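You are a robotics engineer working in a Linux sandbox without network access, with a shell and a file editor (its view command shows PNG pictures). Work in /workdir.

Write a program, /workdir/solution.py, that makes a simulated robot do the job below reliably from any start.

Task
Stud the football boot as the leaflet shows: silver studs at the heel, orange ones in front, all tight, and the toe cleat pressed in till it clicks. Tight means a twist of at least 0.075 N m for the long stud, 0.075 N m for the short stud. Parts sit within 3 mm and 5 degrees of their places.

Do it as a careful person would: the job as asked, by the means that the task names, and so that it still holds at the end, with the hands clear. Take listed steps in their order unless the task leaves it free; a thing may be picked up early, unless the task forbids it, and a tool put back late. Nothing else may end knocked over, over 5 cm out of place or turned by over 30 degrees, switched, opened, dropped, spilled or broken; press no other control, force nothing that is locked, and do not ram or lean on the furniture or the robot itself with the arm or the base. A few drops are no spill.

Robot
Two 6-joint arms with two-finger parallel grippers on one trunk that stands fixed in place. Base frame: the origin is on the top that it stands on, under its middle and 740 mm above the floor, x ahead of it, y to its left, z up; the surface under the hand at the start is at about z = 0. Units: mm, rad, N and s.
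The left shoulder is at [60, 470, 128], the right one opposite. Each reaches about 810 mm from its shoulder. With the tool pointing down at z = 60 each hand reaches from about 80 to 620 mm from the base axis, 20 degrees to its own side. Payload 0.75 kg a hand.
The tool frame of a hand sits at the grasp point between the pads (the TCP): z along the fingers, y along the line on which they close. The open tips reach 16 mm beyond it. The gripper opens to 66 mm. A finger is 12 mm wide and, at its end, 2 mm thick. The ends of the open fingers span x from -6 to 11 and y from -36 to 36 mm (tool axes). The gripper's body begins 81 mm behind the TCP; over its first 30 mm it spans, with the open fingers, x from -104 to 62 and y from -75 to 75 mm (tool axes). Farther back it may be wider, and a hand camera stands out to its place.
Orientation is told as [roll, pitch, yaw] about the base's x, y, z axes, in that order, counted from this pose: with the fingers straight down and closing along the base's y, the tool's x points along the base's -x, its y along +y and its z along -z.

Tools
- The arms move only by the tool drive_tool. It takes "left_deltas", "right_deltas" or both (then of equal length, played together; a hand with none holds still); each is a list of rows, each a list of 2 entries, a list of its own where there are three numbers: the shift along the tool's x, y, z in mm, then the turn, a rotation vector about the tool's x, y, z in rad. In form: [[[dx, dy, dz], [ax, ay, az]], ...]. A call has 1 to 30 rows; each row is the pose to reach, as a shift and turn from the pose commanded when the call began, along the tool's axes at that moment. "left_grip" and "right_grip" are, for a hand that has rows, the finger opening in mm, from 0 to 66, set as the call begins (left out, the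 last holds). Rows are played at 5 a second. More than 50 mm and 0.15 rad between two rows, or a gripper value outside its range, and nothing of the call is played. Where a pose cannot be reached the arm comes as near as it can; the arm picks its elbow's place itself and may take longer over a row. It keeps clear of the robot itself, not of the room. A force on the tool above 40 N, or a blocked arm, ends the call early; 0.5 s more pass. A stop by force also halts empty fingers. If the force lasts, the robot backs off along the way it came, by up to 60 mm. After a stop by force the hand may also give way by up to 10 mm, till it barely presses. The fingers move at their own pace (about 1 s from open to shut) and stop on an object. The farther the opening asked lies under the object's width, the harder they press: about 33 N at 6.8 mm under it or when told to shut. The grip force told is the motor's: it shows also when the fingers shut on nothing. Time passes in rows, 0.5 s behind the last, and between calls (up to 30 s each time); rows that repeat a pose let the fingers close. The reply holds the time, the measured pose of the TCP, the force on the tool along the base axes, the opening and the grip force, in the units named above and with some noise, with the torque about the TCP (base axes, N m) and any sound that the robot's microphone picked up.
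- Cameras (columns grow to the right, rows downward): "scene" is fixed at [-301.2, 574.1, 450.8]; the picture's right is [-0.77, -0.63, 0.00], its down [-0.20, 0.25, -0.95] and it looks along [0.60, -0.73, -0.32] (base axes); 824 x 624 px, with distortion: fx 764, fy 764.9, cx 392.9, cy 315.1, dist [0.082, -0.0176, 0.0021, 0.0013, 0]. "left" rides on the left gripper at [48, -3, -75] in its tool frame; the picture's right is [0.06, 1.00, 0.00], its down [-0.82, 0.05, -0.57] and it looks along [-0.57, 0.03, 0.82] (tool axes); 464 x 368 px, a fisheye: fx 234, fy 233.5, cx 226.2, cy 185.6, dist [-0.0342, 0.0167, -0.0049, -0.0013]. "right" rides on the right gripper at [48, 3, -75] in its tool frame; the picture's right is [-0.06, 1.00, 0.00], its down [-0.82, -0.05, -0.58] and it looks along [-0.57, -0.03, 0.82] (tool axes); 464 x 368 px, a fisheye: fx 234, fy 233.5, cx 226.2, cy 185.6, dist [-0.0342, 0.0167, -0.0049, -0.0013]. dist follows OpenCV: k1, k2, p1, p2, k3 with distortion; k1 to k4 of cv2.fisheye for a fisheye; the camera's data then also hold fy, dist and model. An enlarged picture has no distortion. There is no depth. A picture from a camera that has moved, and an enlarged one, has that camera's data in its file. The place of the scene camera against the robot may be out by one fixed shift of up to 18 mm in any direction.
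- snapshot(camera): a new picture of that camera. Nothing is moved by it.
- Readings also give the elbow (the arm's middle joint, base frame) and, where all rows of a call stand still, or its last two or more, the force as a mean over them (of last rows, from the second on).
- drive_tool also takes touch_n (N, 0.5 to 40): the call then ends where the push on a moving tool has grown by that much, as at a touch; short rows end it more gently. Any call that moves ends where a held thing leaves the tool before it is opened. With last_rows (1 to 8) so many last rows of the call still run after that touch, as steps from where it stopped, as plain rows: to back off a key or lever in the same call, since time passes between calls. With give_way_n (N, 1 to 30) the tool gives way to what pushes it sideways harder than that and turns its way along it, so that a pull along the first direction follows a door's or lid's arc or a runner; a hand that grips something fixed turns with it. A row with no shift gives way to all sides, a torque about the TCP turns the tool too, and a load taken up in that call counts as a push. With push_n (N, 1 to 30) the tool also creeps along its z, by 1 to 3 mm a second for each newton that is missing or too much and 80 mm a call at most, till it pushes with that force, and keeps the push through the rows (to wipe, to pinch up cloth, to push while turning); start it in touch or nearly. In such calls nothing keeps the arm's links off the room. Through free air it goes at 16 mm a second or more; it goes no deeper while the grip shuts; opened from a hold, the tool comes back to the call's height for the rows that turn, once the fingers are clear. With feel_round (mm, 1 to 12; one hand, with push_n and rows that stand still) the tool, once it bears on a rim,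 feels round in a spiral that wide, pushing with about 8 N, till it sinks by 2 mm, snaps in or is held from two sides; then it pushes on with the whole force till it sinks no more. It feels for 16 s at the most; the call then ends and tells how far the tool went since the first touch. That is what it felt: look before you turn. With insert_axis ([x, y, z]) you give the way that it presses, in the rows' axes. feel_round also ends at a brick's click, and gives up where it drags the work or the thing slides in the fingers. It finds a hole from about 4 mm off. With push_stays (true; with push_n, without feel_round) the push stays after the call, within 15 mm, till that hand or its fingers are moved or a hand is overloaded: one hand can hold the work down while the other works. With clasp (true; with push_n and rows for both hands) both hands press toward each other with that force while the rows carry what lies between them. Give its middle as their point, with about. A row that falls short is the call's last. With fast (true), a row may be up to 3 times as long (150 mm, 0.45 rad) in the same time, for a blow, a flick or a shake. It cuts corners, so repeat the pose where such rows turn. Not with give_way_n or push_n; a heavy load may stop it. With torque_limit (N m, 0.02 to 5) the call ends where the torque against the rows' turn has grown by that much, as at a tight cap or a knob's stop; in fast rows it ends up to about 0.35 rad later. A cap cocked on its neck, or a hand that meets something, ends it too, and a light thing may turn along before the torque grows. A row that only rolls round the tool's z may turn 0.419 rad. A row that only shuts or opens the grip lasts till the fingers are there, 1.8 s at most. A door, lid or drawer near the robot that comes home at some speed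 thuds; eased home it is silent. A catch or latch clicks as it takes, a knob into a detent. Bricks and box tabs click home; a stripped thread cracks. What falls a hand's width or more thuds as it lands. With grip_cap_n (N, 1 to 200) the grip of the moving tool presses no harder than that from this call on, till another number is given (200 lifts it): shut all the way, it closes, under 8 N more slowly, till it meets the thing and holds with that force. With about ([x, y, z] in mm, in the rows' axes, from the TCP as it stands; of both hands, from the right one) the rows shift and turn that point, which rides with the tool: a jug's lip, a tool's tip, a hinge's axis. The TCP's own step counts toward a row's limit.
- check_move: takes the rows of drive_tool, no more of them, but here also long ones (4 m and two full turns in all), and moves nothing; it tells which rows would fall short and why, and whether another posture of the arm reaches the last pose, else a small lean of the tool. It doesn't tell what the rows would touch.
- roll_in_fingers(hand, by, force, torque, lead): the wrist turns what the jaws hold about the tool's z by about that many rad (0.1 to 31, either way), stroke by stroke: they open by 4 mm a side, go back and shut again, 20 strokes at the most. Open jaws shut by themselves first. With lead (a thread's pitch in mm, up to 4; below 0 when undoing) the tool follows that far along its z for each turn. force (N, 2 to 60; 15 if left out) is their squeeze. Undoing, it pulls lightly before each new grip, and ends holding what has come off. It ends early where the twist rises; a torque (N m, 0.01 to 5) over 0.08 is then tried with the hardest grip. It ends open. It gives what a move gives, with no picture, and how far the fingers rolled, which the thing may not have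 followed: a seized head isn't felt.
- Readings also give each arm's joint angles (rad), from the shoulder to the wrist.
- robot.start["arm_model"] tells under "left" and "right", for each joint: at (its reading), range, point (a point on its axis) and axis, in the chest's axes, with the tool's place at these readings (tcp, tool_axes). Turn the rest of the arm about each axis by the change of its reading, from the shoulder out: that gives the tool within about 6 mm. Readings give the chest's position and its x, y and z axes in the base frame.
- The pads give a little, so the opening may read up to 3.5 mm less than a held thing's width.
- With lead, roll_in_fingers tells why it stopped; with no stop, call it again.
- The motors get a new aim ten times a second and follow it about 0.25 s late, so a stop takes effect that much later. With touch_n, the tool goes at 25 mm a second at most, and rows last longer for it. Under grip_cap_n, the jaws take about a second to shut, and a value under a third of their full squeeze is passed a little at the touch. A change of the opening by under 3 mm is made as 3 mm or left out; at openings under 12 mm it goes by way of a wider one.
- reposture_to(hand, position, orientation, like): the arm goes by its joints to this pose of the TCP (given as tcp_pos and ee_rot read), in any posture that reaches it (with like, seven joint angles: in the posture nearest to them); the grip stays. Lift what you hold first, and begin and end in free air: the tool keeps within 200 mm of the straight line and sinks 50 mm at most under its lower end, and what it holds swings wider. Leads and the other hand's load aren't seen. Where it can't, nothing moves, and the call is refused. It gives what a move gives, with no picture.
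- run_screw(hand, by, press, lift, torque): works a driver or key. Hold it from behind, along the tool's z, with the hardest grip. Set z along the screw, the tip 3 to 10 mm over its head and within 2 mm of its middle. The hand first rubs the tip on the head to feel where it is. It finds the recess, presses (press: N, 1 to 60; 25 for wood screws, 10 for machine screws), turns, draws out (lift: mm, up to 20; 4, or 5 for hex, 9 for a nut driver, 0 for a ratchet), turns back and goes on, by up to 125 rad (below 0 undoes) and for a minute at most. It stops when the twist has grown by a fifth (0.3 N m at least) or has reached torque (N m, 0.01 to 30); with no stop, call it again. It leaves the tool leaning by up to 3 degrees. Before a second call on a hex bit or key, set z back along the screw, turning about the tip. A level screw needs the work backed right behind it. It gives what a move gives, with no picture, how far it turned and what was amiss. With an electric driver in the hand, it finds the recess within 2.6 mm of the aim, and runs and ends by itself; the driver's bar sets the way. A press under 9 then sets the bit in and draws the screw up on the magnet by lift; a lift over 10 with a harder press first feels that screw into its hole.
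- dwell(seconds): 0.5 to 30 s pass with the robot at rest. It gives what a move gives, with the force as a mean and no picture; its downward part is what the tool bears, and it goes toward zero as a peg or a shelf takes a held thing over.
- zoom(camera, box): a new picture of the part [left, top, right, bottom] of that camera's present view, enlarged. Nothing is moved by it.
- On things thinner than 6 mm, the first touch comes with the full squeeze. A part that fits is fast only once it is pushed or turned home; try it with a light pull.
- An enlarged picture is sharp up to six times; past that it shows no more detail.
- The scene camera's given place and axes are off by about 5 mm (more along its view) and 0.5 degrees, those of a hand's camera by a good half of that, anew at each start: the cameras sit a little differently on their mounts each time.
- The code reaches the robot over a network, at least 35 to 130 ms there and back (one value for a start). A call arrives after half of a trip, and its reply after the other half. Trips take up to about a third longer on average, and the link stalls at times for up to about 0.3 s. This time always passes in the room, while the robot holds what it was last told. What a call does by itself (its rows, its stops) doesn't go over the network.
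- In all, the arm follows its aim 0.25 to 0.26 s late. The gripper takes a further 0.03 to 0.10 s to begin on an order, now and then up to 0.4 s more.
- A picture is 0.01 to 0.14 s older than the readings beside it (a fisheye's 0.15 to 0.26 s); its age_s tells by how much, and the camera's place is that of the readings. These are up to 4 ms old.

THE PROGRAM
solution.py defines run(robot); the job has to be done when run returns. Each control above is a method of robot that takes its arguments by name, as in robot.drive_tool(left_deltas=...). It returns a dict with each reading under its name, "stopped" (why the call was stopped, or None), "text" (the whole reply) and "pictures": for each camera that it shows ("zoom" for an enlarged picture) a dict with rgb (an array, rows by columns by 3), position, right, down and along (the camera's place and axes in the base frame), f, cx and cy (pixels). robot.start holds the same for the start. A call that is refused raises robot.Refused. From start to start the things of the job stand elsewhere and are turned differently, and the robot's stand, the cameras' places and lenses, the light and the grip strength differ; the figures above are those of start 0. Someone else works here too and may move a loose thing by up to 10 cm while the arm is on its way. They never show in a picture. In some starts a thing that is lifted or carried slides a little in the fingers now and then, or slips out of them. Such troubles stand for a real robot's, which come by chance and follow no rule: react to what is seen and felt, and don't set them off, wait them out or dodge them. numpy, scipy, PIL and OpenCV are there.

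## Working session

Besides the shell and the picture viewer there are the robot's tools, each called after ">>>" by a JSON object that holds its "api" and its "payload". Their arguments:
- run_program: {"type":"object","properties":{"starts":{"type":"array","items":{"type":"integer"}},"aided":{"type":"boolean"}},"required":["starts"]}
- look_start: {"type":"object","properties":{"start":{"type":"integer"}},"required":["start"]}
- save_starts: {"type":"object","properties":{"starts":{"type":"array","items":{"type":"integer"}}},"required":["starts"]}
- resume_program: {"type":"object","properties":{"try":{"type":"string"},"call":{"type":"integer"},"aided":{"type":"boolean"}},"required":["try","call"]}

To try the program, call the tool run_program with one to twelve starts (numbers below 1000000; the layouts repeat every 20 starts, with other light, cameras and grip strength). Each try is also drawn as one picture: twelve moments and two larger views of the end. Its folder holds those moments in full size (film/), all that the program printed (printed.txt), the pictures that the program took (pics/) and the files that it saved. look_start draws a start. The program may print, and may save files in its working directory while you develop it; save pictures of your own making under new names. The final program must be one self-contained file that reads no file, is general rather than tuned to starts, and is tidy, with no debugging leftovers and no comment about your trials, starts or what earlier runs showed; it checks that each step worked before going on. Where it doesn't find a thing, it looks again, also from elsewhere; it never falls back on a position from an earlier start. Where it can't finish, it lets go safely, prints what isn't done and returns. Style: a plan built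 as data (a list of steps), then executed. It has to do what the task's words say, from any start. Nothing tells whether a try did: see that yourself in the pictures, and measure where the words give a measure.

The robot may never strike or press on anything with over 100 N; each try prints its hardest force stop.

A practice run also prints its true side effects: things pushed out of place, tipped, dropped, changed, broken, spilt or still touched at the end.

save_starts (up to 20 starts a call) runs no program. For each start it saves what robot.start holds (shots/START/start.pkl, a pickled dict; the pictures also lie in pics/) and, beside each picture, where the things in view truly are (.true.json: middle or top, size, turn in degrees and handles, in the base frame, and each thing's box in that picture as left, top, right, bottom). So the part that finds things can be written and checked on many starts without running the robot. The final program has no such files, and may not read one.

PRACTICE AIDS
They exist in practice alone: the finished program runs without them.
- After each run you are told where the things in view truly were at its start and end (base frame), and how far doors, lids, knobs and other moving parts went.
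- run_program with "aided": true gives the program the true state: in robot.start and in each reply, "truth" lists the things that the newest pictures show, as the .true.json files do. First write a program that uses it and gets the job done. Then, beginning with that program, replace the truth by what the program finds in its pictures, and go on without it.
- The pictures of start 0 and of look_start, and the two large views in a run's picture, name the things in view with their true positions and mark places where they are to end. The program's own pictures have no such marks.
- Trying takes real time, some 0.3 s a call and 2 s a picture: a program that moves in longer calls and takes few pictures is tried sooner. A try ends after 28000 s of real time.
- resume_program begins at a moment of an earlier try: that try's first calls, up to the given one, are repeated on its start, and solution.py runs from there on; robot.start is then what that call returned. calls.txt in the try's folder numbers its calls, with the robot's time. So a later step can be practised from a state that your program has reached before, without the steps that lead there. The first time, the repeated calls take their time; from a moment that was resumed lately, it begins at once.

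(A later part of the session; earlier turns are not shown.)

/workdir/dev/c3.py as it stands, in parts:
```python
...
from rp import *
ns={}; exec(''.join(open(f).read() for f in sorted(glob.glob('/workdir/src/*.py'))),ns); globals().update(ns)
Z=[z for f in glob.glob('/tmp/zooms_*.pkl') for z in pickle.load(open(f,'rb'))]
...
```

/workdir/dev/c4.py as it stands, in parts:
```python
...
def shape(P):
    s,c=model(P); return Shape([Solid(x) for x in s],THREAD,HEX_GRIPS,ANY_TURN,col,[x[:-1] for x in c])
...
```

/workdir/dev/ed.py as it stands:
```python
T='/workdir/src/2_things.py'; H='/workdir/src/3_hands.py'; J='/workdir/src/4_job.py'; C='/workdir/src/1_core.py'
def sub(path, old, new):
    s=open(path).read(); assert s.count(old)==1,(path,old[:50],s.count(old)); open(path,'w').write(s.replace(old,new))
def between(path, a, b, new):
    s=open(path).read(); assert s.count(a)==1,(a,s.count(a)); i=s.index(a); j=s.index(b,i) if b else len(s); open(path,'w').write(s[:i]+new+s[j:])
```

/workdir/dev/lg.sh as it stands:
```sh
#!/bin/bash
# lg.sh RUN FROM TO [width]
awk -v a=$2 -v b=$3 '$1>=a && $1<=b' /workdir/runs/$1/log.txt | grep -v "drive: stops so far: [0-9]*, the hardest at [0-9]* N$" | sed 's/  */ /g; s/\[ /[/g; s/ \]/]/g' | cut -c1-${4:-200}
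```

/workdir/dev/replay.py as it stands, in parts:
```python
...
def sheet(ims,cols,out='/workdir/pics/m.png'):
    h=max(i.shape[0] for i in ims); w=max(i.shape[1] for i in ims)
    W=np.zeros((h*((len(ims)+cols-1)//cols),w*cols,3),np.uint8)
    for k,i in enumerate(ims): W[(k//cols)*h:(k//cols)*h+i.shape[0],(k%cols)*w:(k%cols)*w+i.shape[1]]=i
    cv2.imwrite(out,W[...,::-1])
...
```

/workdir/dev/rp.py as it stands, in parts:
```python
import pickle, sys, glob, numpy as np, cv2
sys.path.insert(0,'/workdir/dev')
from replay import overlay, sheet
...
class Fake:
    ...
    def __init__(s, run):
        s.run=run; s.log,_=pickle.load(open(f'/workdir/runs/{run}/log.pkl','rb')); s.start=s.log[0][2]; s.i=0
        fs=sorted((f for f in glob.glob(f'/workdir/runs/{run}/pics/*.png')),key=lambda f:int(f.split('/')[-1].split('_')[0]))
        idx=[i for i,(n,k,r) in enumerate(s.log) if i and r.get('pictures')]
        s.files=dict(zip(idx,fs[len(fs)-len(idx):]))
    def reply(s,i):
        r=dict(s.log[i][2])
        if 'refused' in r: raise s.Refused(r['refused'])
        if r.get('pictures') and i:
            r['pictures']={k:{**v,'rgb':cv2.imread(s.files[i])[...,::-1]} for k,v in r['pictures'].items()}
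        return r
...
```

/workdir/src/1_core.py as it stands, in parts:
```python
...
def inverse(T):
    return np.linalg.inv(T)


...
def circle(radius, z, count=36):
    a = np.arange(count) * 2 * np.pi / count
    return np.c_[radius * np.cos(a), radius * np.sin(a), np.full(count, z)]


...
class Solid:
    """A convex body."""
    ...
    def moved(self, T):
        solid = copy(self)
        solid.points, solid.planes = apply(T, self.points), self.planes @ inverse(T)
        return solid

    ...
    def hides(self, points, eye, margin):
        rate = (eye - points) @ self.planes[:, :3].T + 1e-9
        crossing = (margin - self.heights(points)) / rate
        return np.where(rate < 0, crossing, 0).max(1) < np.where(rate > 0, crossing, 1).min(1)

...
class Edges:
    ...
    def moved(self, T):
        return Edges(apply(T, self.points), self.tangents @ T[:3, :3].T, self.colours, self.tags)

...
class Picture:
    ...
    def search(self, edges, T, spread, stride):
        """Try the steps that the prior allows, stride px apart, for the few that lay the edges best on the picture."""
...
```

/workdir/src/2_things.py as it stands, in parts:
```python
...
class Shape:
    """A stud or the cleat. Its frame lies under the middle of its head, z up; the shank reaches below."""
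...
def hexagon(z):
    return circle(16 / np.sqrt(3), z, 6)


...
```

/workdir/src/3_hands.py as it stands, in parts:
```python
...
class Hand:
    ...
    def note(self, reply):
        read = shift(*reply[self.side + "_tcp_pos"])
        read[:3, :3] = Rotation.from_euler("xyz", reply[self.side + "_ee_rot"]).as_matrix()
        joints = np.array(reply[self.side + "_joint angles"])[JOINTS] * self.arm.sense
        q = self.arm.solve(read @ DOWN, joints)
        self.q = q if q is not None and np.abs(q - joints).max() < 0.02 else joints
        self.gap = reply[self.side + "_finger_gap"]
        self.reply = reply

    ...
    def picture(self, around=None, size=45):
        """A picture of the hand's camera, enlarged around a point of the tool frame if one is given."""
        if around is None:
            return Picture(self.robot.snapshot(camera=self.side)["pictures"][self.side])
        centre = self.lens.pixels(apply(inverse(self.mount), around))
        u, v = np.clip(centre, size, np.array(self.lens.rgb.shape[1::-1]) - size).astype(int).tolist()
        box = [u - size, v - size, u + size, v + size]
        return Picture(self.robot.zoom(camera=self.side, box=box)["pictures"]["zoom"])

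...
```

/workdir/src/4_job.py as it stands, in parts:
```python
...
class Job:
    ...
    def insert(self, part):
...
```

View /workdir/pics/m.png

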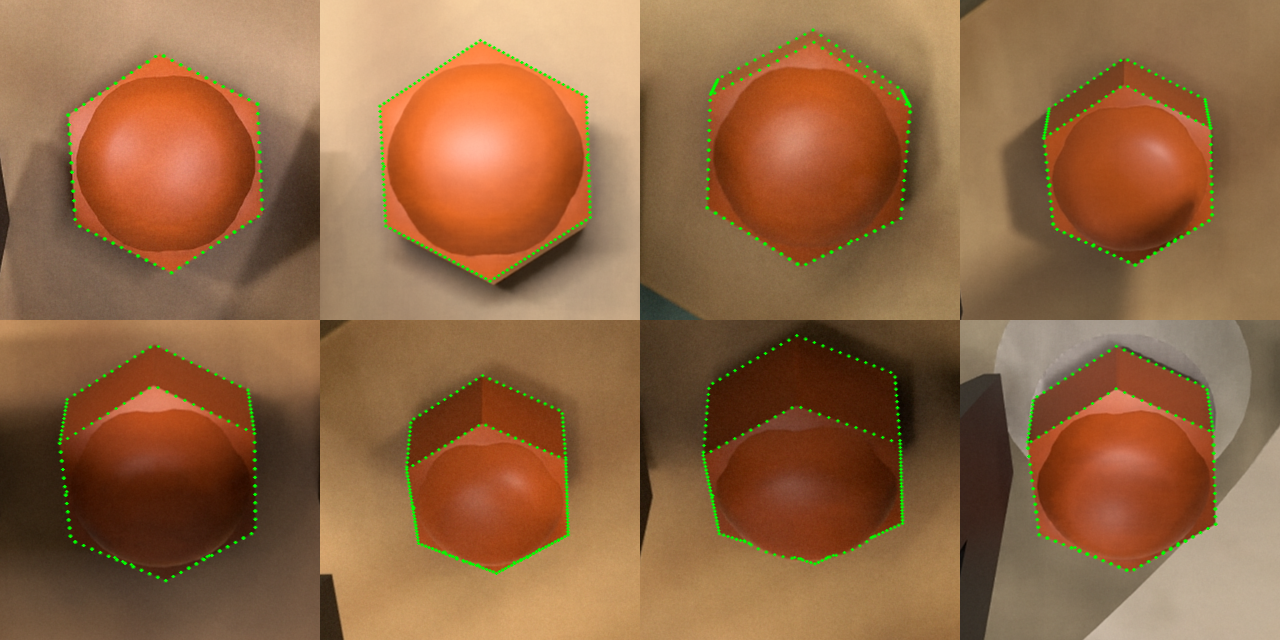

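```bash
cd /workdir && PYTHONPATH=dev python - <<'EOF'
from ed import *
between(T,'def hexagon(z):','CLEAT = Shape(','''def hexagon(z):
    return circle(9.27, z, 6)


HEX_GRIPS = {16.0: np.arange(6) * np.pi / 3}
ANY_TURN = np.arange(24) * np.pi / 12
THREAD = Solid(circle(2.5, 0, 8), circle(2.5, -7, 8))
COLLAR = Solid(hexagon(0), hexagon(8.9))
LONG_STUD = Shape([COLLAR, Solid(circle(7.6, 8.9), circle(6.45, 15.65), [[0, 0, 17]])], THREAD, HEX_GRIPS, ANY_TURN,
                  creases=[hexagon(8.9), circle(7.6, 8.95), circle(6.45, 15.65), *np.stack([hexagon(0), hexagon(8.9)], 1)])
SHORT_STUD = Shape([COLLAR, Solid(circle(7.6, 8.9), circle(5.8, 11), circle(3.6, 12), [[0, 0, 12.6]])], THREAD, HEX_GRIPS,
                   ANY_TURN, colour=(-0.7, 1, 0), creases=[hexagon(8.9)])
''')
EOF
dev/lg.sh 020_start5 124 160 150 | grep -v "renew\|settle\|  grip\|off_seat" | sed 's/ sag.*//' | head -40; grep "find\|False" runs/020_start10/log.txt | cut -c1-150
```

```text
 124 189.0 roll [-2.24] q7 -2.25 F [1.0, -0.5, -0.1] T [0.09, -0.08, 0.03] gap 25.90 0.10 tip [196.34 -52.8 170.33]
 125 189.0 measure silver stud share 0.90 step [-0.1 -0.24 -0.27 -0.28 0.63 1.2] local [-97.4 -20.35 0.91 -59.74 0.69] in tool [-0.04 0.17 20.92] [([2
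 127 192.1 INSERT silver stud
 127 192.1 route silver stud ('left', array([-3.84, 6.64, 17.35, -60. , 22.]), 16.0)
 127 192.1 FETCH silver stud left hand 
 131 209.7 track l kit board True share 0.99 n 124 step [1.75 3.94 -3.21] pose [208.52 8.61 -0.03 0.22 0.04]
 133 211.9 track l kit board True share 1.00 n 96 step [0.33 0.62 -0.27] pose [208.81 8.67 -0.03 0.28 0.03]
 135 214.0 track l kit board True share 1.00 n 88 step [0.18 0.15 0.06] pose [209.12 8.7 -0.03 0.38 0.03]
 136 214.0 measure silver stud share 0.97 step [-0.27 0.51 0.6 0.21 0.29 0.01] local [29.73 215.51 20.6 0.02 0.36] in tool [-8.25 1.1 39.22] [([244.0,
 138 216.1 measure silver stud share 0.99 step [0.14 -0.2 0.38 0.07 0.13 -0.03] local [29.87 215.31 20.98 -0.02 0.14] in tool [0.85 0.64 19.52] [([244
 139 218.0 grip (5.0, 4) q7 -2.87 F [-0.1, -1.4, 0.8] T [0.12, 0.06, -0.05] gap 14.80 23.40
 141 220.8 measure silver stud share 0.96 step [0.22 -0.53 -0.37 -0.69 0.13 0.12] local [1.01 0.07 19.51 -62. 21.47] in tool [1.01 0.07 19.51] [([246.
 141 220.8 LODGE silver stud 
 144 233.4 track l boot True share 0.76 n 93 step [-0.02 -0.04 1.25] pose [185.96 44.69 164.38 84.1 0.5]
 146 234.8 measure silver stud share 0.91 step [-0.1 0.02 -0.25 0.04 0.26 0.13] local [0.85 0.15 19.72 -62.21 21.64] in tool [0.85 0.15 19.72] [([164.
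 147 234.8 track l boot False share 0.57 n 219 step [-0.72 -0.19 -0.31] pose [185.96 44.69 164.38 84.1 0.5]
 147 234.8 track l boot False share 0.56 n 219 step [-0.73 -0.2 -0.32] pose [185.96 44.69 164.38 84.1 0.5]
 147 234.8 find l boot False pose [185.96 44.69 164.38 84.1 0.5]
 147 234.8 !! SETBACK the boot is not where it was
 147 234.8 RECOVER
 149 238.9 grip (37.9,) q7 0.11 F [1.4, -0.2, 0.6] T [0.05, 0.14, -0.02] gap 37.80 0.00
 149 238.9 LOCATE boot
 151 245.1 find l boot True pose [185.31 42.89 164.51 84.04 0.23]
 151 245.1 INSERT silver stud
 151 245.1 LODGE silver stud 
 153 251.6 track l boot True share 0.77 n 82 step [2.22 -0.45 -0.24] pose [185.92 44.05 164.51 84.18 0.2]
 155 253.0 measure silver stud share 0.90 step [0.01 0. 0.04 -0.03 -0.07 -0.12] local [0.87 0.14 19.68 -62.07 21.58] in tool [0.87 0.14 19.68] [([166.
 156 253.0 track l boot False share 0.56 n 162 step [-0.29 -0.29 0.5] pose [185.92 44.05 164.51 84.18 0.2]
 156 253.0 track l boot False share 0.56 n 162 step [-0.27 -0.31 0.58] pose [185.92 44.05 164.51 84.18 0.2]
 156 253.0 find l boot False pose [185.92 44.05 164.51 84.18 0.2]
 156 253.0 !! SETBACK the boot is not where it was
 156 253.0 RECOVER
 157 256.0 LOCATE boot
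 159 262.1 find l boot True pose [184.9 42.76 164.61 84.06 0.11]
 159 262.1 INSERT silver stud
 159 262.1 LODGE silver stud 
   3    0.0    calibrate left False [ 47.23  -3.46 -75.08]
  15   10.8    find l boot True pose [273.78 -38.95 163.1   52.86   0.73]
  17   14.7    find l kit board True pose [287.37 -18.63   0.     0.61   0.01]
  34   34.6    track l boot False share 0.45 n 92 step [0.45 0.31 7.08] pose [278.5  -38.38 162.9   52.83   0.22]
  34   34.6    track l boot False share 0.46 n 96 step [0.46 0.37 7.09] pose [278.5  -38.38 162.9   52.83   0.22]
  34   34.6    find l boot False pose [278.5  -38.38 162.9   52.83   0.22]
  37   43.5    find l boot False pose [278.5  -38.38 162.9   52.83   0.22]
  39   46.0    find l boot False pose [278.5  -38.38 162.9   52.83   0.22]
  41   49.4    find l boot True pose [277.85 -37.72 163.16  52.8    0.31]
```

```bash
cd /workdir && python dev/rp.py 020_start5 144,147,153,156 - 1.4 >/dev/null; cp pics/m.png /tmp/a.png; python dev/rp.py 020_start10 34,37,39,41 - 1.4 >/dev/null; python - <<'EOF'
import cv2,numpy as np
a,b=cv2.imread('/tmp/a.png'),cv2.imread('/workdir/pics/m.png')
w=a.shape[1]//4
cv2.imwrite('/workdir/pics/m.png',np.vstack([a[:,:3*w],b[:,:3*w]])[:, :])
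EOF
```

```text
(no output)
```

View /workdir/pics/m.png

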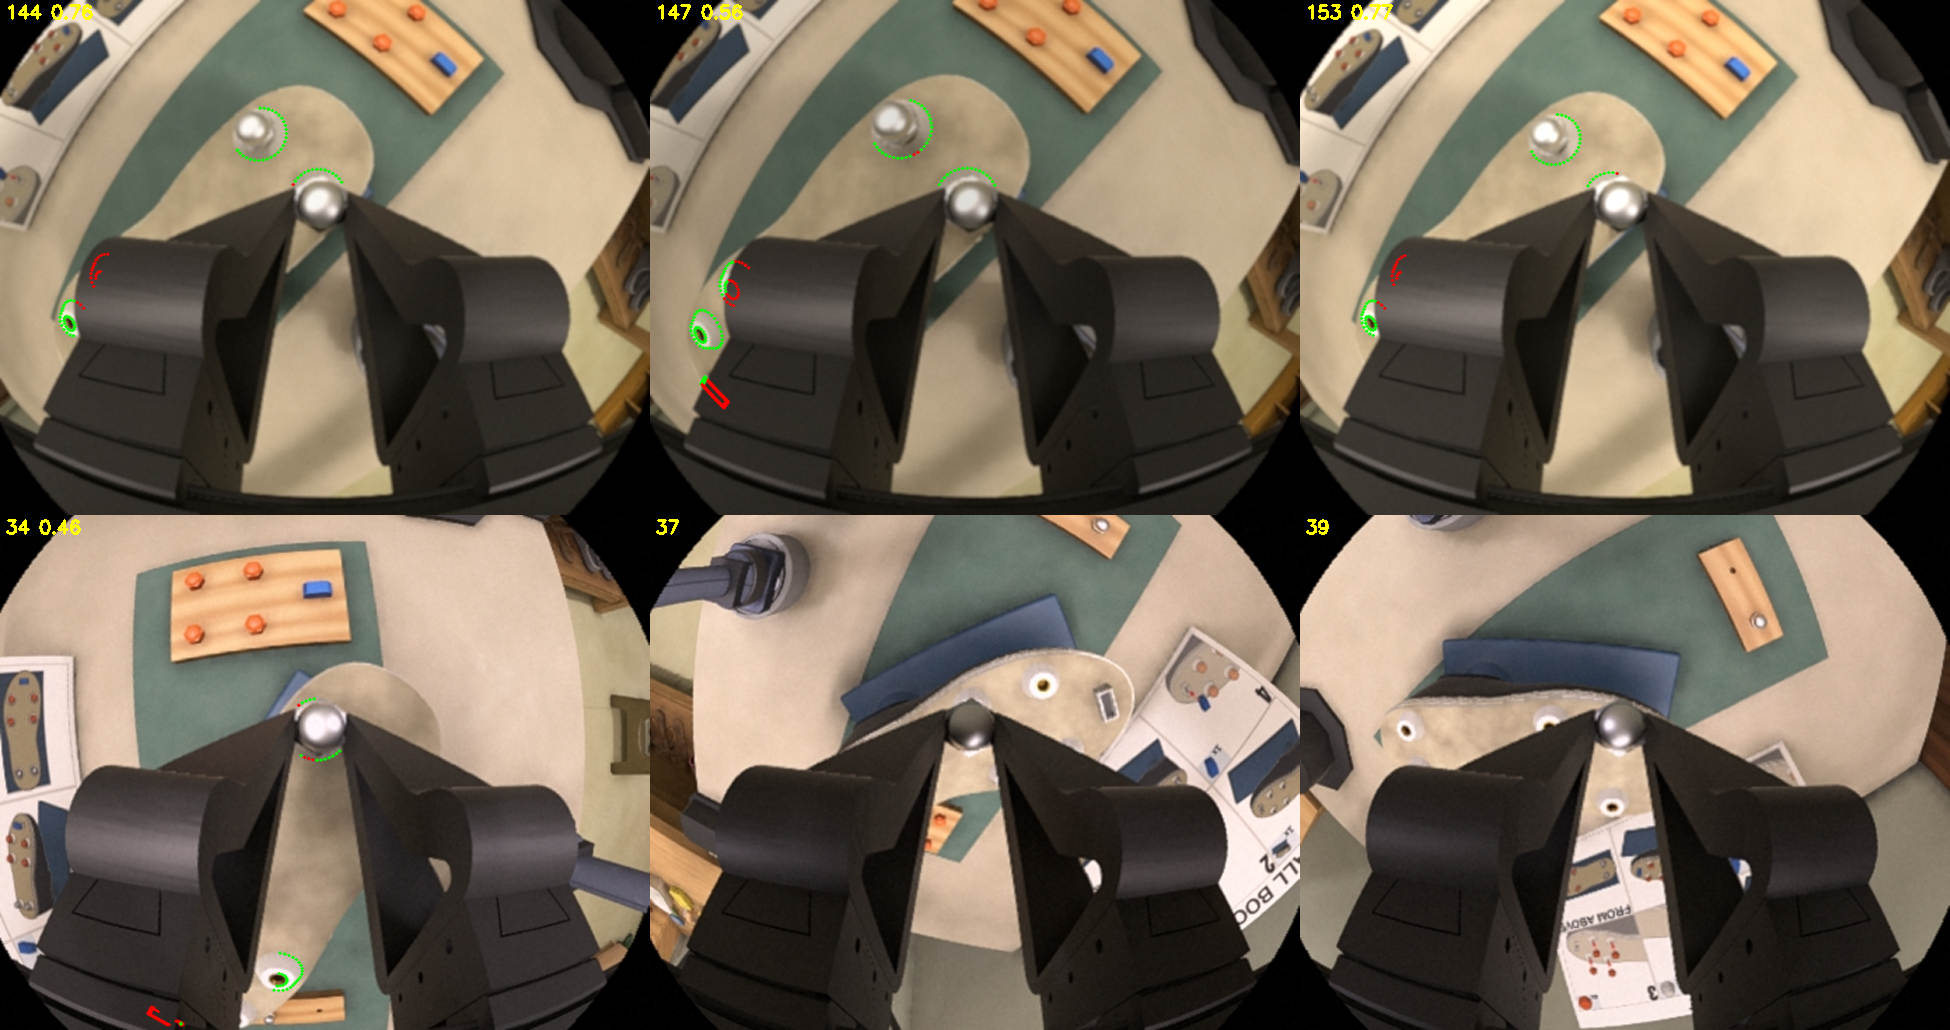

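```bash
cd /workdir && cat > dev/o1.py <<'EOF'
import sys; sys.path.insert(0,'/workdir/dev')
from rp import *
ns={}; exec(''.join(open(f).read() for f in sorted(glob.glob('/workdir/src/*.py'))),ns); globals().update(ns)
ims=[]
for run,calls,m in (('020_start10',(1,34,17,21),'left'),('020_start13',None,'right')):
    F=Fake(run)
    log=open(f'/workdir/runs/{run}/log.txt').read()
    class R: start=F.start
    h=Hand(R,m); import re
    h.mount[:3,3]=[float(x) for x in re.search(r'calibrate %s True \[(.*)\]'%m,log).group(1).split()]
    if calls is None:
        idx=[i for i,(n,k,r) in enumerate(F.log) if n=='snapshot' and k['camera']==m]
        calls=[min(idx,key=lambda i:abs(F.log[i][2].get(m+'_finger_gap',0)-g)) for g in (11,24)]
    for i in calls:
        r=F.reply(i); pic=Picture(r['pictures'][m]); gap=r[m+'_finger_gap']
        im=np.clip(255*(pic.rgb/255)**0.6,0,255).astype(np.uint8)
        # rays
        v,u=np.mgrid[0:368:2,0:464:2]; d=(np.stack([u,v],-1)-pic.centre)/pic.focal; a=np.linalg.norm(d,axis=-1,keepdims=True)+1e-9
        th=a.copy()
        for _ in range(8): th=a/np.polyval([*pic.fisheye[::-1],1],np.minimum(th,1.4)**2)
        P=np.concatenate([d/a*np.sin(th),np.cos(th)],-1).reshape(-1,3)*200
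        hid=np.any([s.moved(inverse(h.mount)).hides(P,np.zeros(3),0.8) for s in finger_solids(gap)],0).reshape(u.shape).astype(np.uint8)
        cs,_=cv2.findContours(hid,cv2.RETR_LIST,cv2.CHAIN_APPROX_NONE); im=np.ascontiguousarray(im)
        cv2.drawContours(im,[c*2 for c in cs],-1,(255,0,0),1); cv2.putText(im,'%.0f'%gap,(5,18),0,.6,(255,255,0),2); ims.append(im)
sheet(ims,3)
EOF
PYTHONPATH=dev python - <<'EOF'
from ed import *
between(H,'def finger_solids(gap):','def finger_edges','''FINGER = ((16, (-2.7, 7.3), (0, 1.6)), (-9, (-11.8, 12.2), (1.5, 13)), (-45, (-27, 27), (2, 22)), (-67, (-21, 21), (3, 22)))
KNUCKLE = ((-46, (0, 28), (8, 22)), (-80, (0, 28), (2, 24)))


def finger_solids(gap):
    return [Solid([[x, side * (gap / 2 + y), z] for z, xs, ys in sections for x in xs for y in ys])
            for side in (1, -1) for sections in (FINGER, KNUCKLE)]


''')
EOF
python dev/o1.py
```

```text
Traceback (most recent call last):
  File "/workdir/dev/o1.py", line 15, in <module>
    r=F.reply(i); pic=Picture(r['pictures'][m]); gap=r[m+'_finger_gap']
                                                     ~^^^^^^^^^^^^^^^^^
KeyError: 'left_finger_gap'
```

View /workdir/pics/m.png

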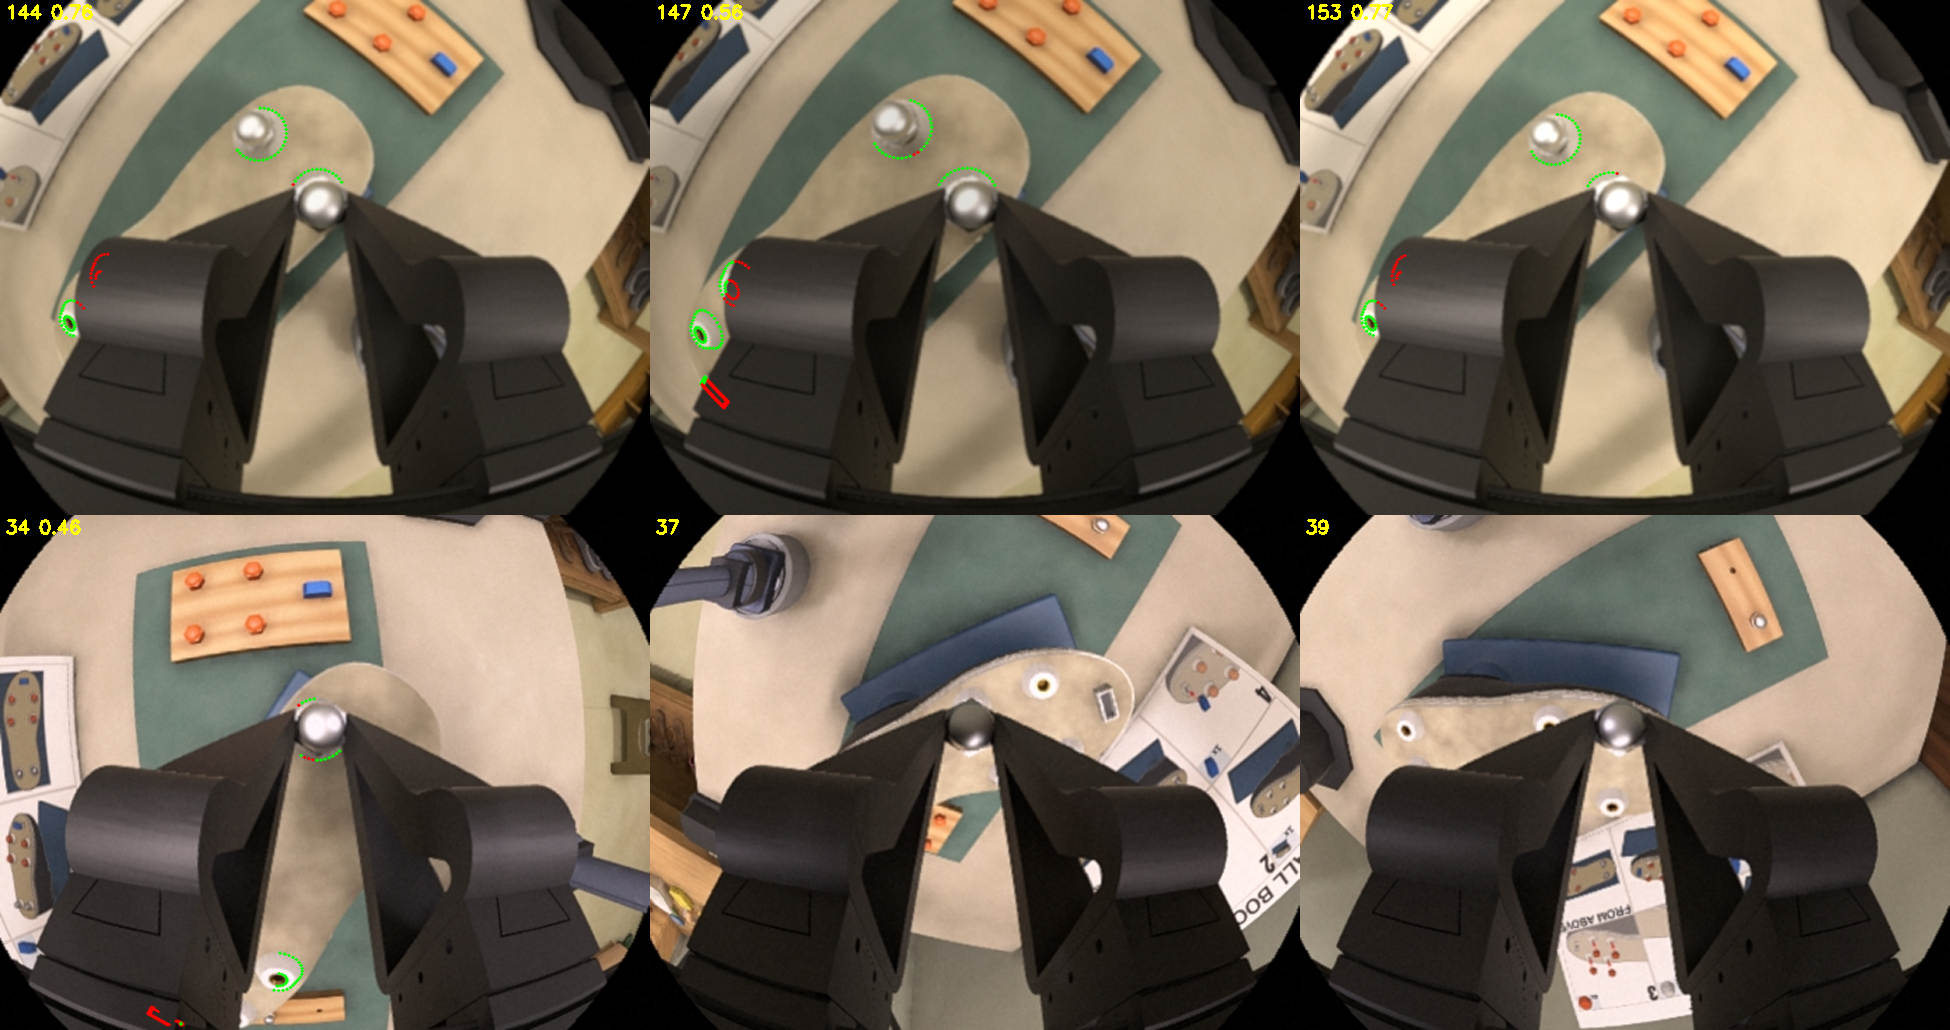

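```bash
cd /workdir && wc -l src/*.py && cat src/1_core.py
```

```text
  348 src/1_core.py
  180 src/2_things.py
  382 src/3_hands.py
  409 src/4_job.py
 1319 total
from contextlib import suppress
from copy import copy
from itertools import combinations, permutations
from typing import NamedTuple

import cv2
import numpy as np
from scipy.linalg import block_diag
from scipy.spatial import ConvexHull
from scipy.spatial.transform import Rotation

# ----------------------------------------------------------------- geometry

DOWN = np.diag([-1.0, 1.0, -1.0, 1.0])


def shift(x=0.0, y=0.0, z=0.0):
    T = np.eye(4)
    T[:3, 3] = x, y, z
    return T


def turn(x=0.0, y=0.0, z=0.0):
    T = np.eye(4)
    T[:3, :3] = cv2.Rodrigues(np.array([x, y, z], float))[0]
    return T


def pose_of(step):
    return shift(*step[:3]) @ turn(*step[3:])


def step_of(T):
    return np.r_[T[:3, 3], Rotation.from_matrix(T[:3, :3]).as_rotvec()]


def inverse(T):
    return np.linalg.inv(T)


def apply(T, points):
    return np.asarray(points, float) @ T[:3, :3].T + T[:3, 3]


def frame(axes, origin):
    u, _, vt = np.linalg.svd(np.array(axes, float).T)
    T = shift(*origin)
    T[:3, :3] = u @ vt
    return T


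def unit(v):
    return v / np.linalg.norm(v, axis=-1, keepdims=True)


def wrap(angle, period=2 * np.pi):
    return (angle + period / 2) % period - period / 2


def heading(T):
    return np.arctan2(T[1, 0], T[0, 0])


def circle(radius, z, count=36):
    a = np.arange(count) * 2 * np.pi / count
    return np.c_[radius * np.cos(a), radius * np.sin(a), np.full(count, z)]


def rectangle(half_x, half_y, z):
    return np.array([[half_x, half_y, z], [-half_x, half_y, z], [-half_x, -half_y, z], [half_x, -half_y, z]], float)


def spread_of(*sigmas):
    return np.diag(np.square(sigmas))


def eye_of(T):
    return inverse(T)[:3, 3]


class Solid:
    """A convex body."""

    def __init__(self, *points):
        hull = ConvexHull(np.vstack(points))
        self.points = hull.points[hull.vertices]
        self.planes = np.unique(hull.equations.round(5), axis=0)

    def moved(self, T):
        solid = copy(self)
        solid.points, solid.planes = apply(T, self.points), self.planes @ inverse(T)
        return solid

    def heights(self, points):
        return points @ self.planes[:, :3].T + self.planes[:, 3]

    def distance(self, points):
        return self.heights(points).max(-1)

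    def hides(self, points, eye, margin):
        rate = (eye - points) @ self.planes[:, :3].T + 1e-9
        crossing = (margin - self.heights(points)) / rate
        return np.where(rate < 0, crossing, 0).max(1) < np.where(rate > 0, crossing, 1).min(1)

    def outline(self, eye):
        along = unit(unit(self.points - eye).mean(0))
        right = unit(np.cross(along, [0.31, 0.93, 0.2]))
        seen = (self.points - eye) @ np.array([right, np.cross(along, right), along]).T
        return self.points[ConvexHull(seen[:, :2] / np.maximum(seen[:, 2:], 1e-3)).vertices[::-1]]


class Edges:
    """Points on a model's edges, each with its tangent and the colour change expected across it.

    Seen from the camera the inside lies to the left of the tangent. A colour of zero accepts any change.
    """

    def __init__(self, points=(), tangents=(), colours=(), tags=()):
        self.points, self.tangents, self.colours = (np.reshape(a, (-1, 3)) for a in (points, tangents, colours))
        self.tags = np.array(tags, int)

    @staticmethod
    def along(corners, colour=(0, 0, 0), spacing=1.0, tag=0, closed=True):
        corners = np.asarray(corners, float)
        path = np.vstack([corners, corners[:1]]) if closed else corners
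        sides = np.diff(path, axis=0)
        ends = np.r_[0, np.cumsum(np.linalg.norm(sides, axis=1))]
        count = max(1, int(round(ends[-1] / spacing)))
        at = (np.arange(count) + 0.5) * ends[-1] / count
        i = np.searchsorted(ends, at) - 1
        tangents = unit(sides[i])
        return Edges(path[i] + tangents * (at - ends[i])[:, None], tangents, [colour] * count, [tag] * count)

    def __add__(self, other):
        return Edges(*(np.concatenate([getattr(self, k), getattr(other, k)])
                       for k in ("points", "tangents", "colours", "tags")))

    def __len__(self):
        return len(self.tags)

    def only(self, keep):
        return Edges(self.points[keep], self.tangents[keep], self.colours[keep], self.tags[keep])

    def moved(self, T):
        return Edges(apply(T, self.points), self.tangents @ T[:3, :3].T, self.colours, self.tags)

    def unhidden(self, solids, eye, margin):
        keep = np.ones(len(self), bool)
        for solid in solids:
            keep &= ~solid.hides(self.points, eye, margin)
        return self.only(keep)


# ----------------------------------------------------------------- pictures

class Picture:
    def __init__(self, data):
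        self.rgb = np.asarray(data["rgb"], np.float32)
        self.focal = np.array([data["f"], data.get("fy", data["f"])], float)
        self.centre = np.array([data["cx"], data["cy"]], float)
        self.fisheye = np.array(data["dist"], float) if data.get("model") == "fisheye" else None
        self.read_pose = frame([data["right"], data["down"], data["along"]], data["position"])

    def pixels(self, points):
        xy, z = points[..., :2], points[..., 2:]
        if self.fisheye is None:
            return xy / np.maximum(z, 1e-3) * self.focal + self.centre
        r = np.linalg.norm(xy, axis=-1, keepdims=True) + 1e-9
        angle = np.minimum(np.arctan2(r, z), 1.4)
        return xy / r * angle * np.polyval([*self.fisheye[::-1], 1], angle ** 2) * self.focal + self.centre

    def inside(self, uv, border=3):
        size = np.array(self.rgb.shape[1::-1])
        ok = ((uv >= border) & (uv <= size - 1 - border)).all(-1)
        if self.fisheye is not None:
            ok &= np.linalg.norm(uv - self.centre, axis=-1) < 0.49 * size[0] - border
        return ok

    def sample(self, uv):
        uv = uv.astype(np.float32)
        return cv2.remap(self.rgb, uv[..., 0], uv[..., 1], cv2.INTER_LINEAR)

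    def top_view(self, T, centre, half, pitch):
        """The picture laid out on the level plane through centre, and the place of each of its cells."""
        steps = np.arange(-half, half + pitch / 2, pitch)
        grid = np.stack(np.broadcast_arrays(steps[None, :], steps[:, None], 0.0), -1) + centre
        uv = self.pixels(apply(T, grid))
        return self.sample(uv) * self.inside(uv)[..., None], grid

    def in_view(self, edges, T):
        return edges.only(self.inside(self.pixels(apply(T, edges.points))))

    def project(self, edges, T):
        uv = self.pixels(apply(T, edges.points))
        tangent = unit(self.pixels(apply(T, edges.points + 0.1 * edges.tangents)) - uv + 1e-12)
        return uv, tangent, np.c_[-tangent[:, 1], tangent[:, 0]]

    def search(self, edges, T, spread, stride):
        """Try the steps that the prior allows, stride px apart, for the few that lay the edges best on the picture."""
        edges = self.in_view(edges, T)
        if len(edges) < 6:
            return [np.zeros(6)]
        edges = edges.only(slice(None, None, len(edges) // 200 + 1))
        uv, _, normals = self.project(edges, T)
        root = np.linalg.cholesky(spread + 1e-12 * np.eye(6))
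        moves = np.array([self.pixels(apply(T @ pose_of(0.01 * step), edges.points)) - uv for step in root.T]) * 100
        modes, sizes, _ = np.linalg.svd(moves.reshape(6, -1) / np.sqrt(len(uv)), full_matrices=False)
        counts = np.minimum(3 * sizes[:4] / stride, (28, 28, 6, 2)).astype(int)
        cells = np.stack(np.meshgrid(*[np.arange(-n, n + 1) for n in counts]), -1).reshape(-1, 4)
        tries = (cells * stride / sizes[:4] @ modes[:, :4].T).astype(np.float32)
        cells, tries = (a[np.linalg.norm(tries, axis=1) < 3.5] for a in (cells, tries))
        sharp = cv2.GaussianBlur(self.rgb, (0, 0), 0.7 * stride) - cv2.GaussianBlur(self.rgb, (0, 0), 2 * stride)
        slopes = np.stack([np.gradient(sharp, axis=1), np.gradient(sharp, axis=0)], -1) * 3 * stride
        score = -0.004 * len(uv) * (tries ** 2).sum(1)
        for place, normal, colour, move in zip(uv, normals, edges.colours, moves.transpose(1, 0, 2)):
            u, v = np.clip(np.rint(place + tries @ move).astype(int), 0, np.array(sharp.shape[1::-1]) - 1).T
            change = slopes[v, u] @ normal
            response = change @ colour if colour.any() else np.sqrt((change ** 2).mean(1))
            score += np.tanh(np.maximum(response, -3) / 15)
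        steps = []
        while len(steps) < 3 and np.isfinite(score).any():
            steps.append(root @ tries[score.argmax()])
            score[np.linalg.norm(cells - cells[score.argmax()], axis=1) < 2.5] = -np.inf
        return steps

    def trace(self, edges, T, reach):
        """Search across each model edge for the picture's edge: its place, normal and strength."""
        uv, tangent, normal = self.project(edges, T)
        offsets = np.arange(-reach - 3, reach + 3.01, 0.5)
        line = uv[:, None] + normal[:, None] * offsets[None, :, None]
        profile = sum(self.sample(line + k * tangent[:, None]) for k in (-1, 0, 1)) / 3
        slope = 2 * np.gradient(cv2.GaussianBlur(profile, (9, 1), 1.6), axis=1)
        response = np.where(edges.colours.any(1)[:, None], np.einsum("nsc,nc->ns", slope, edges.colours),
                            np.sqrt((slope ** 2).mean(2)))
        peak = (response >= np.roll(response, 1, 1)) & (response > np.roll(response, -1, 1)) & (response > 0)
        merit = np.where(peak & (np.abs(offsets) <= reach), response * np.exp(-(offsets / reach) ** 2), 0)
        best, rows = np.clip(merit.argmax(1), 1, len(offsets) - 2), np.arange(len(uv))
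        a, b, c = (response[rows, best + k] for k in (-1, 0, 1))
        found = offsets[best] + 0.5 * np.clip(0.5 * (a - c) / np.minimum(a - 2 * b + c, -1e-6), -0.5, 0.5)
        strength = np.where((merit.max(1) > 0) & self.inside(uv), b, 0)
        return uv + normal * found[:, None], normal, strength

    def settle(self, points, found, normal, trust, T, spread, step, tolerances, tags=None, bloom=0.7):
        """The step of the pose T that brings model points onto lines of the picture, its covariance, the misses.

        Light and blur move an edge, so all lines of one tag may lie off by a common amount (about bloom px).
        """
        groups = np.zeros((len(points), 0)) if tags is None else tags[:, None] == np.unique(tags)
        prior = block_diag(np.linalg.inv(spread), np.eye(groups.shape[1]) * 10 / bloom ** 2)
        x = np.r_[step, np.zeros(groups.shape[1])]

        def misses(s):
            return ((self.pixels(apply(T @ pose_of(s), points)) - found) * normal).sum(1) + groups @ x[6:]
        for tolerance in tolerances:
            miss = misses(x[:6])
            J = np.column_stack([(misses(x[:6] + d) - miss) / d.sum() for d in np.diag([1e-2] * 3 + [1e-4] * 3)]
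                                + [groups])
            weight = trust / (1 + (miss / tolerance) ** 2) ** 2
            information = prior + J.T @ (J * weight[:, None])
            x = x - np.linalg.solve(information, prior @ x + J.T @ (weight * miss))
        return x[:6], np.linalg.inv(information)[:6, :6], misses(x[:6])

    def fit(self, model, T, spread, reaches, step=np.zeros(6), noise=1.0, bloom=0.7):
        """Fit the pose T @ pose_of(step) to the edges that model(pose) lists; spread is the step's prior."""
        result = Fit(step, spread, Edges(), np.zeros(0, bool))
        for reach in reaches:
            pose = T @ pose_of(result.step)
            edges = self.in_view(model(pose), pose)
            if len(edges) < 6:
                return Fit(step, spread, Edges(), np.zeros(0, bool))
            found, normal, strength = self.trace(edges, pose, reach)
            trust = np.clip(strength / 4 - 0.25, 0, 1) / noise ** 2
            *solution, miss = self.settle(edges.points, found, normal, trust, T, spread, result.step,
                                          reach * np.array([1.5, 0.7, 0.4]), edges.tags, bloom)
            result = Fit(*solution, edges, (np.abs(miss) < noise) & (strength > 2))
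        return result

    def match(self, model, T, spread, bloom=0.7):
        """Search widely, fit each find and keep the best."""
        stride, reaches, noise = (3.5, (7, 4, 3), 1.5) if self.fisheye is None else (1.5, (4, 2.5, 2), 0.8)
        fits = [self.fit(model, T, spread, reaches, step, noise, bloom)
                for step in self.search(model(T), T, spread, stride)]
        return max(fits, key=lambda fit: fit.share() - 0.004 * fit.step @ np.linalg.solve(spread, fit.step))


class Fit(NamedTuple):
    step: np.ndarray
    spread: np.ndarray
    edges: Edges
    met: np.ndarray

    def share(self, tag=None):
        """The part of the edges in view (of one tag) that the picture shows where the model has them."""
        chosen = self.met if tag is None else self.met[self.edges.tags == tag]
        return chosen.sum() / max(len(chosen), 12)


# ----------------------------------------------------------------- arms

JOINTS = [0, 1, 3, 4, 5, 6]


class Kinematics:
    """An arm's joints, from the shoulder out. The last one counts as the tool turns about its z."""

    def __init__(self, start, side):
        model = start["arm_model"][side]
        chest = frame(start["chest axes"], start["chest position"])
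        self.home = chest @ frame(model["tool_axes"], model["tcp"])
        self.points = apply(chest, model["point"])[JOINTS]
        axes = unit(np.array(model["axis"])[JOINTS] @ chest[:3, :3].T)
        self.sense = np.r_[np.ones(5), np.sign(axes[5] @ self.home[:3, 2])]
        self.axes = axes * self.sense[:, None]
        self.zero = np.array(model["at"])[JOINTS] * self.sense
        self.limits = np.sort(np.array(model["range"])[JOINTS] * self.sense[:, None])

    def chain(self, q):
        """The tool's pose and each joint's point and axis."""
        T, points, axes = np.eye(4), [], []
        for point, axis, angle in zip(self.points, self.axes, q - self.zero):
            points.append(apply(T, point))
            axes.append(T[:3, :3] @ axis)
            link = turn(*(axis * angle))
            link[:3, 3] = point - link[:3, :3] @ point
            T = T @ link
        return T @ self.home, np.array(points), np.array(axes)

    def forward(self, q):
        return self.chain(q)[0]

    def twists(self, q, T):
        """How the hand moves for each joint, as steps in the frame T."""
        _, points, axes = self.chain(q)
        R = T[:3, :3]
        return np.vstack([(np.cross(axes, T[:3, 3] - points) @ R).T, (axes @ R).T])

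    def solve(self, goal, seed):
        """Joint angles near the seed that reach the goal, or None."""
        q = np.array(seed, float)
        for _ in range(40):
            T = self.forward(q)
            error = step_of(inverse(T) @ goal)
            if np.abs(error[:3]).max() < 1e-3 and np.abs(error[3:]).max() < 1e-5:
                return q
            dq = np.linalg.lstsq(self.twists(q, T), error, rcond=None)[0]
            q += dq * min(1.0, 0.5 / np.abs(dq).max())
            q[2] = max(q[2], 0.05)
        return None
```

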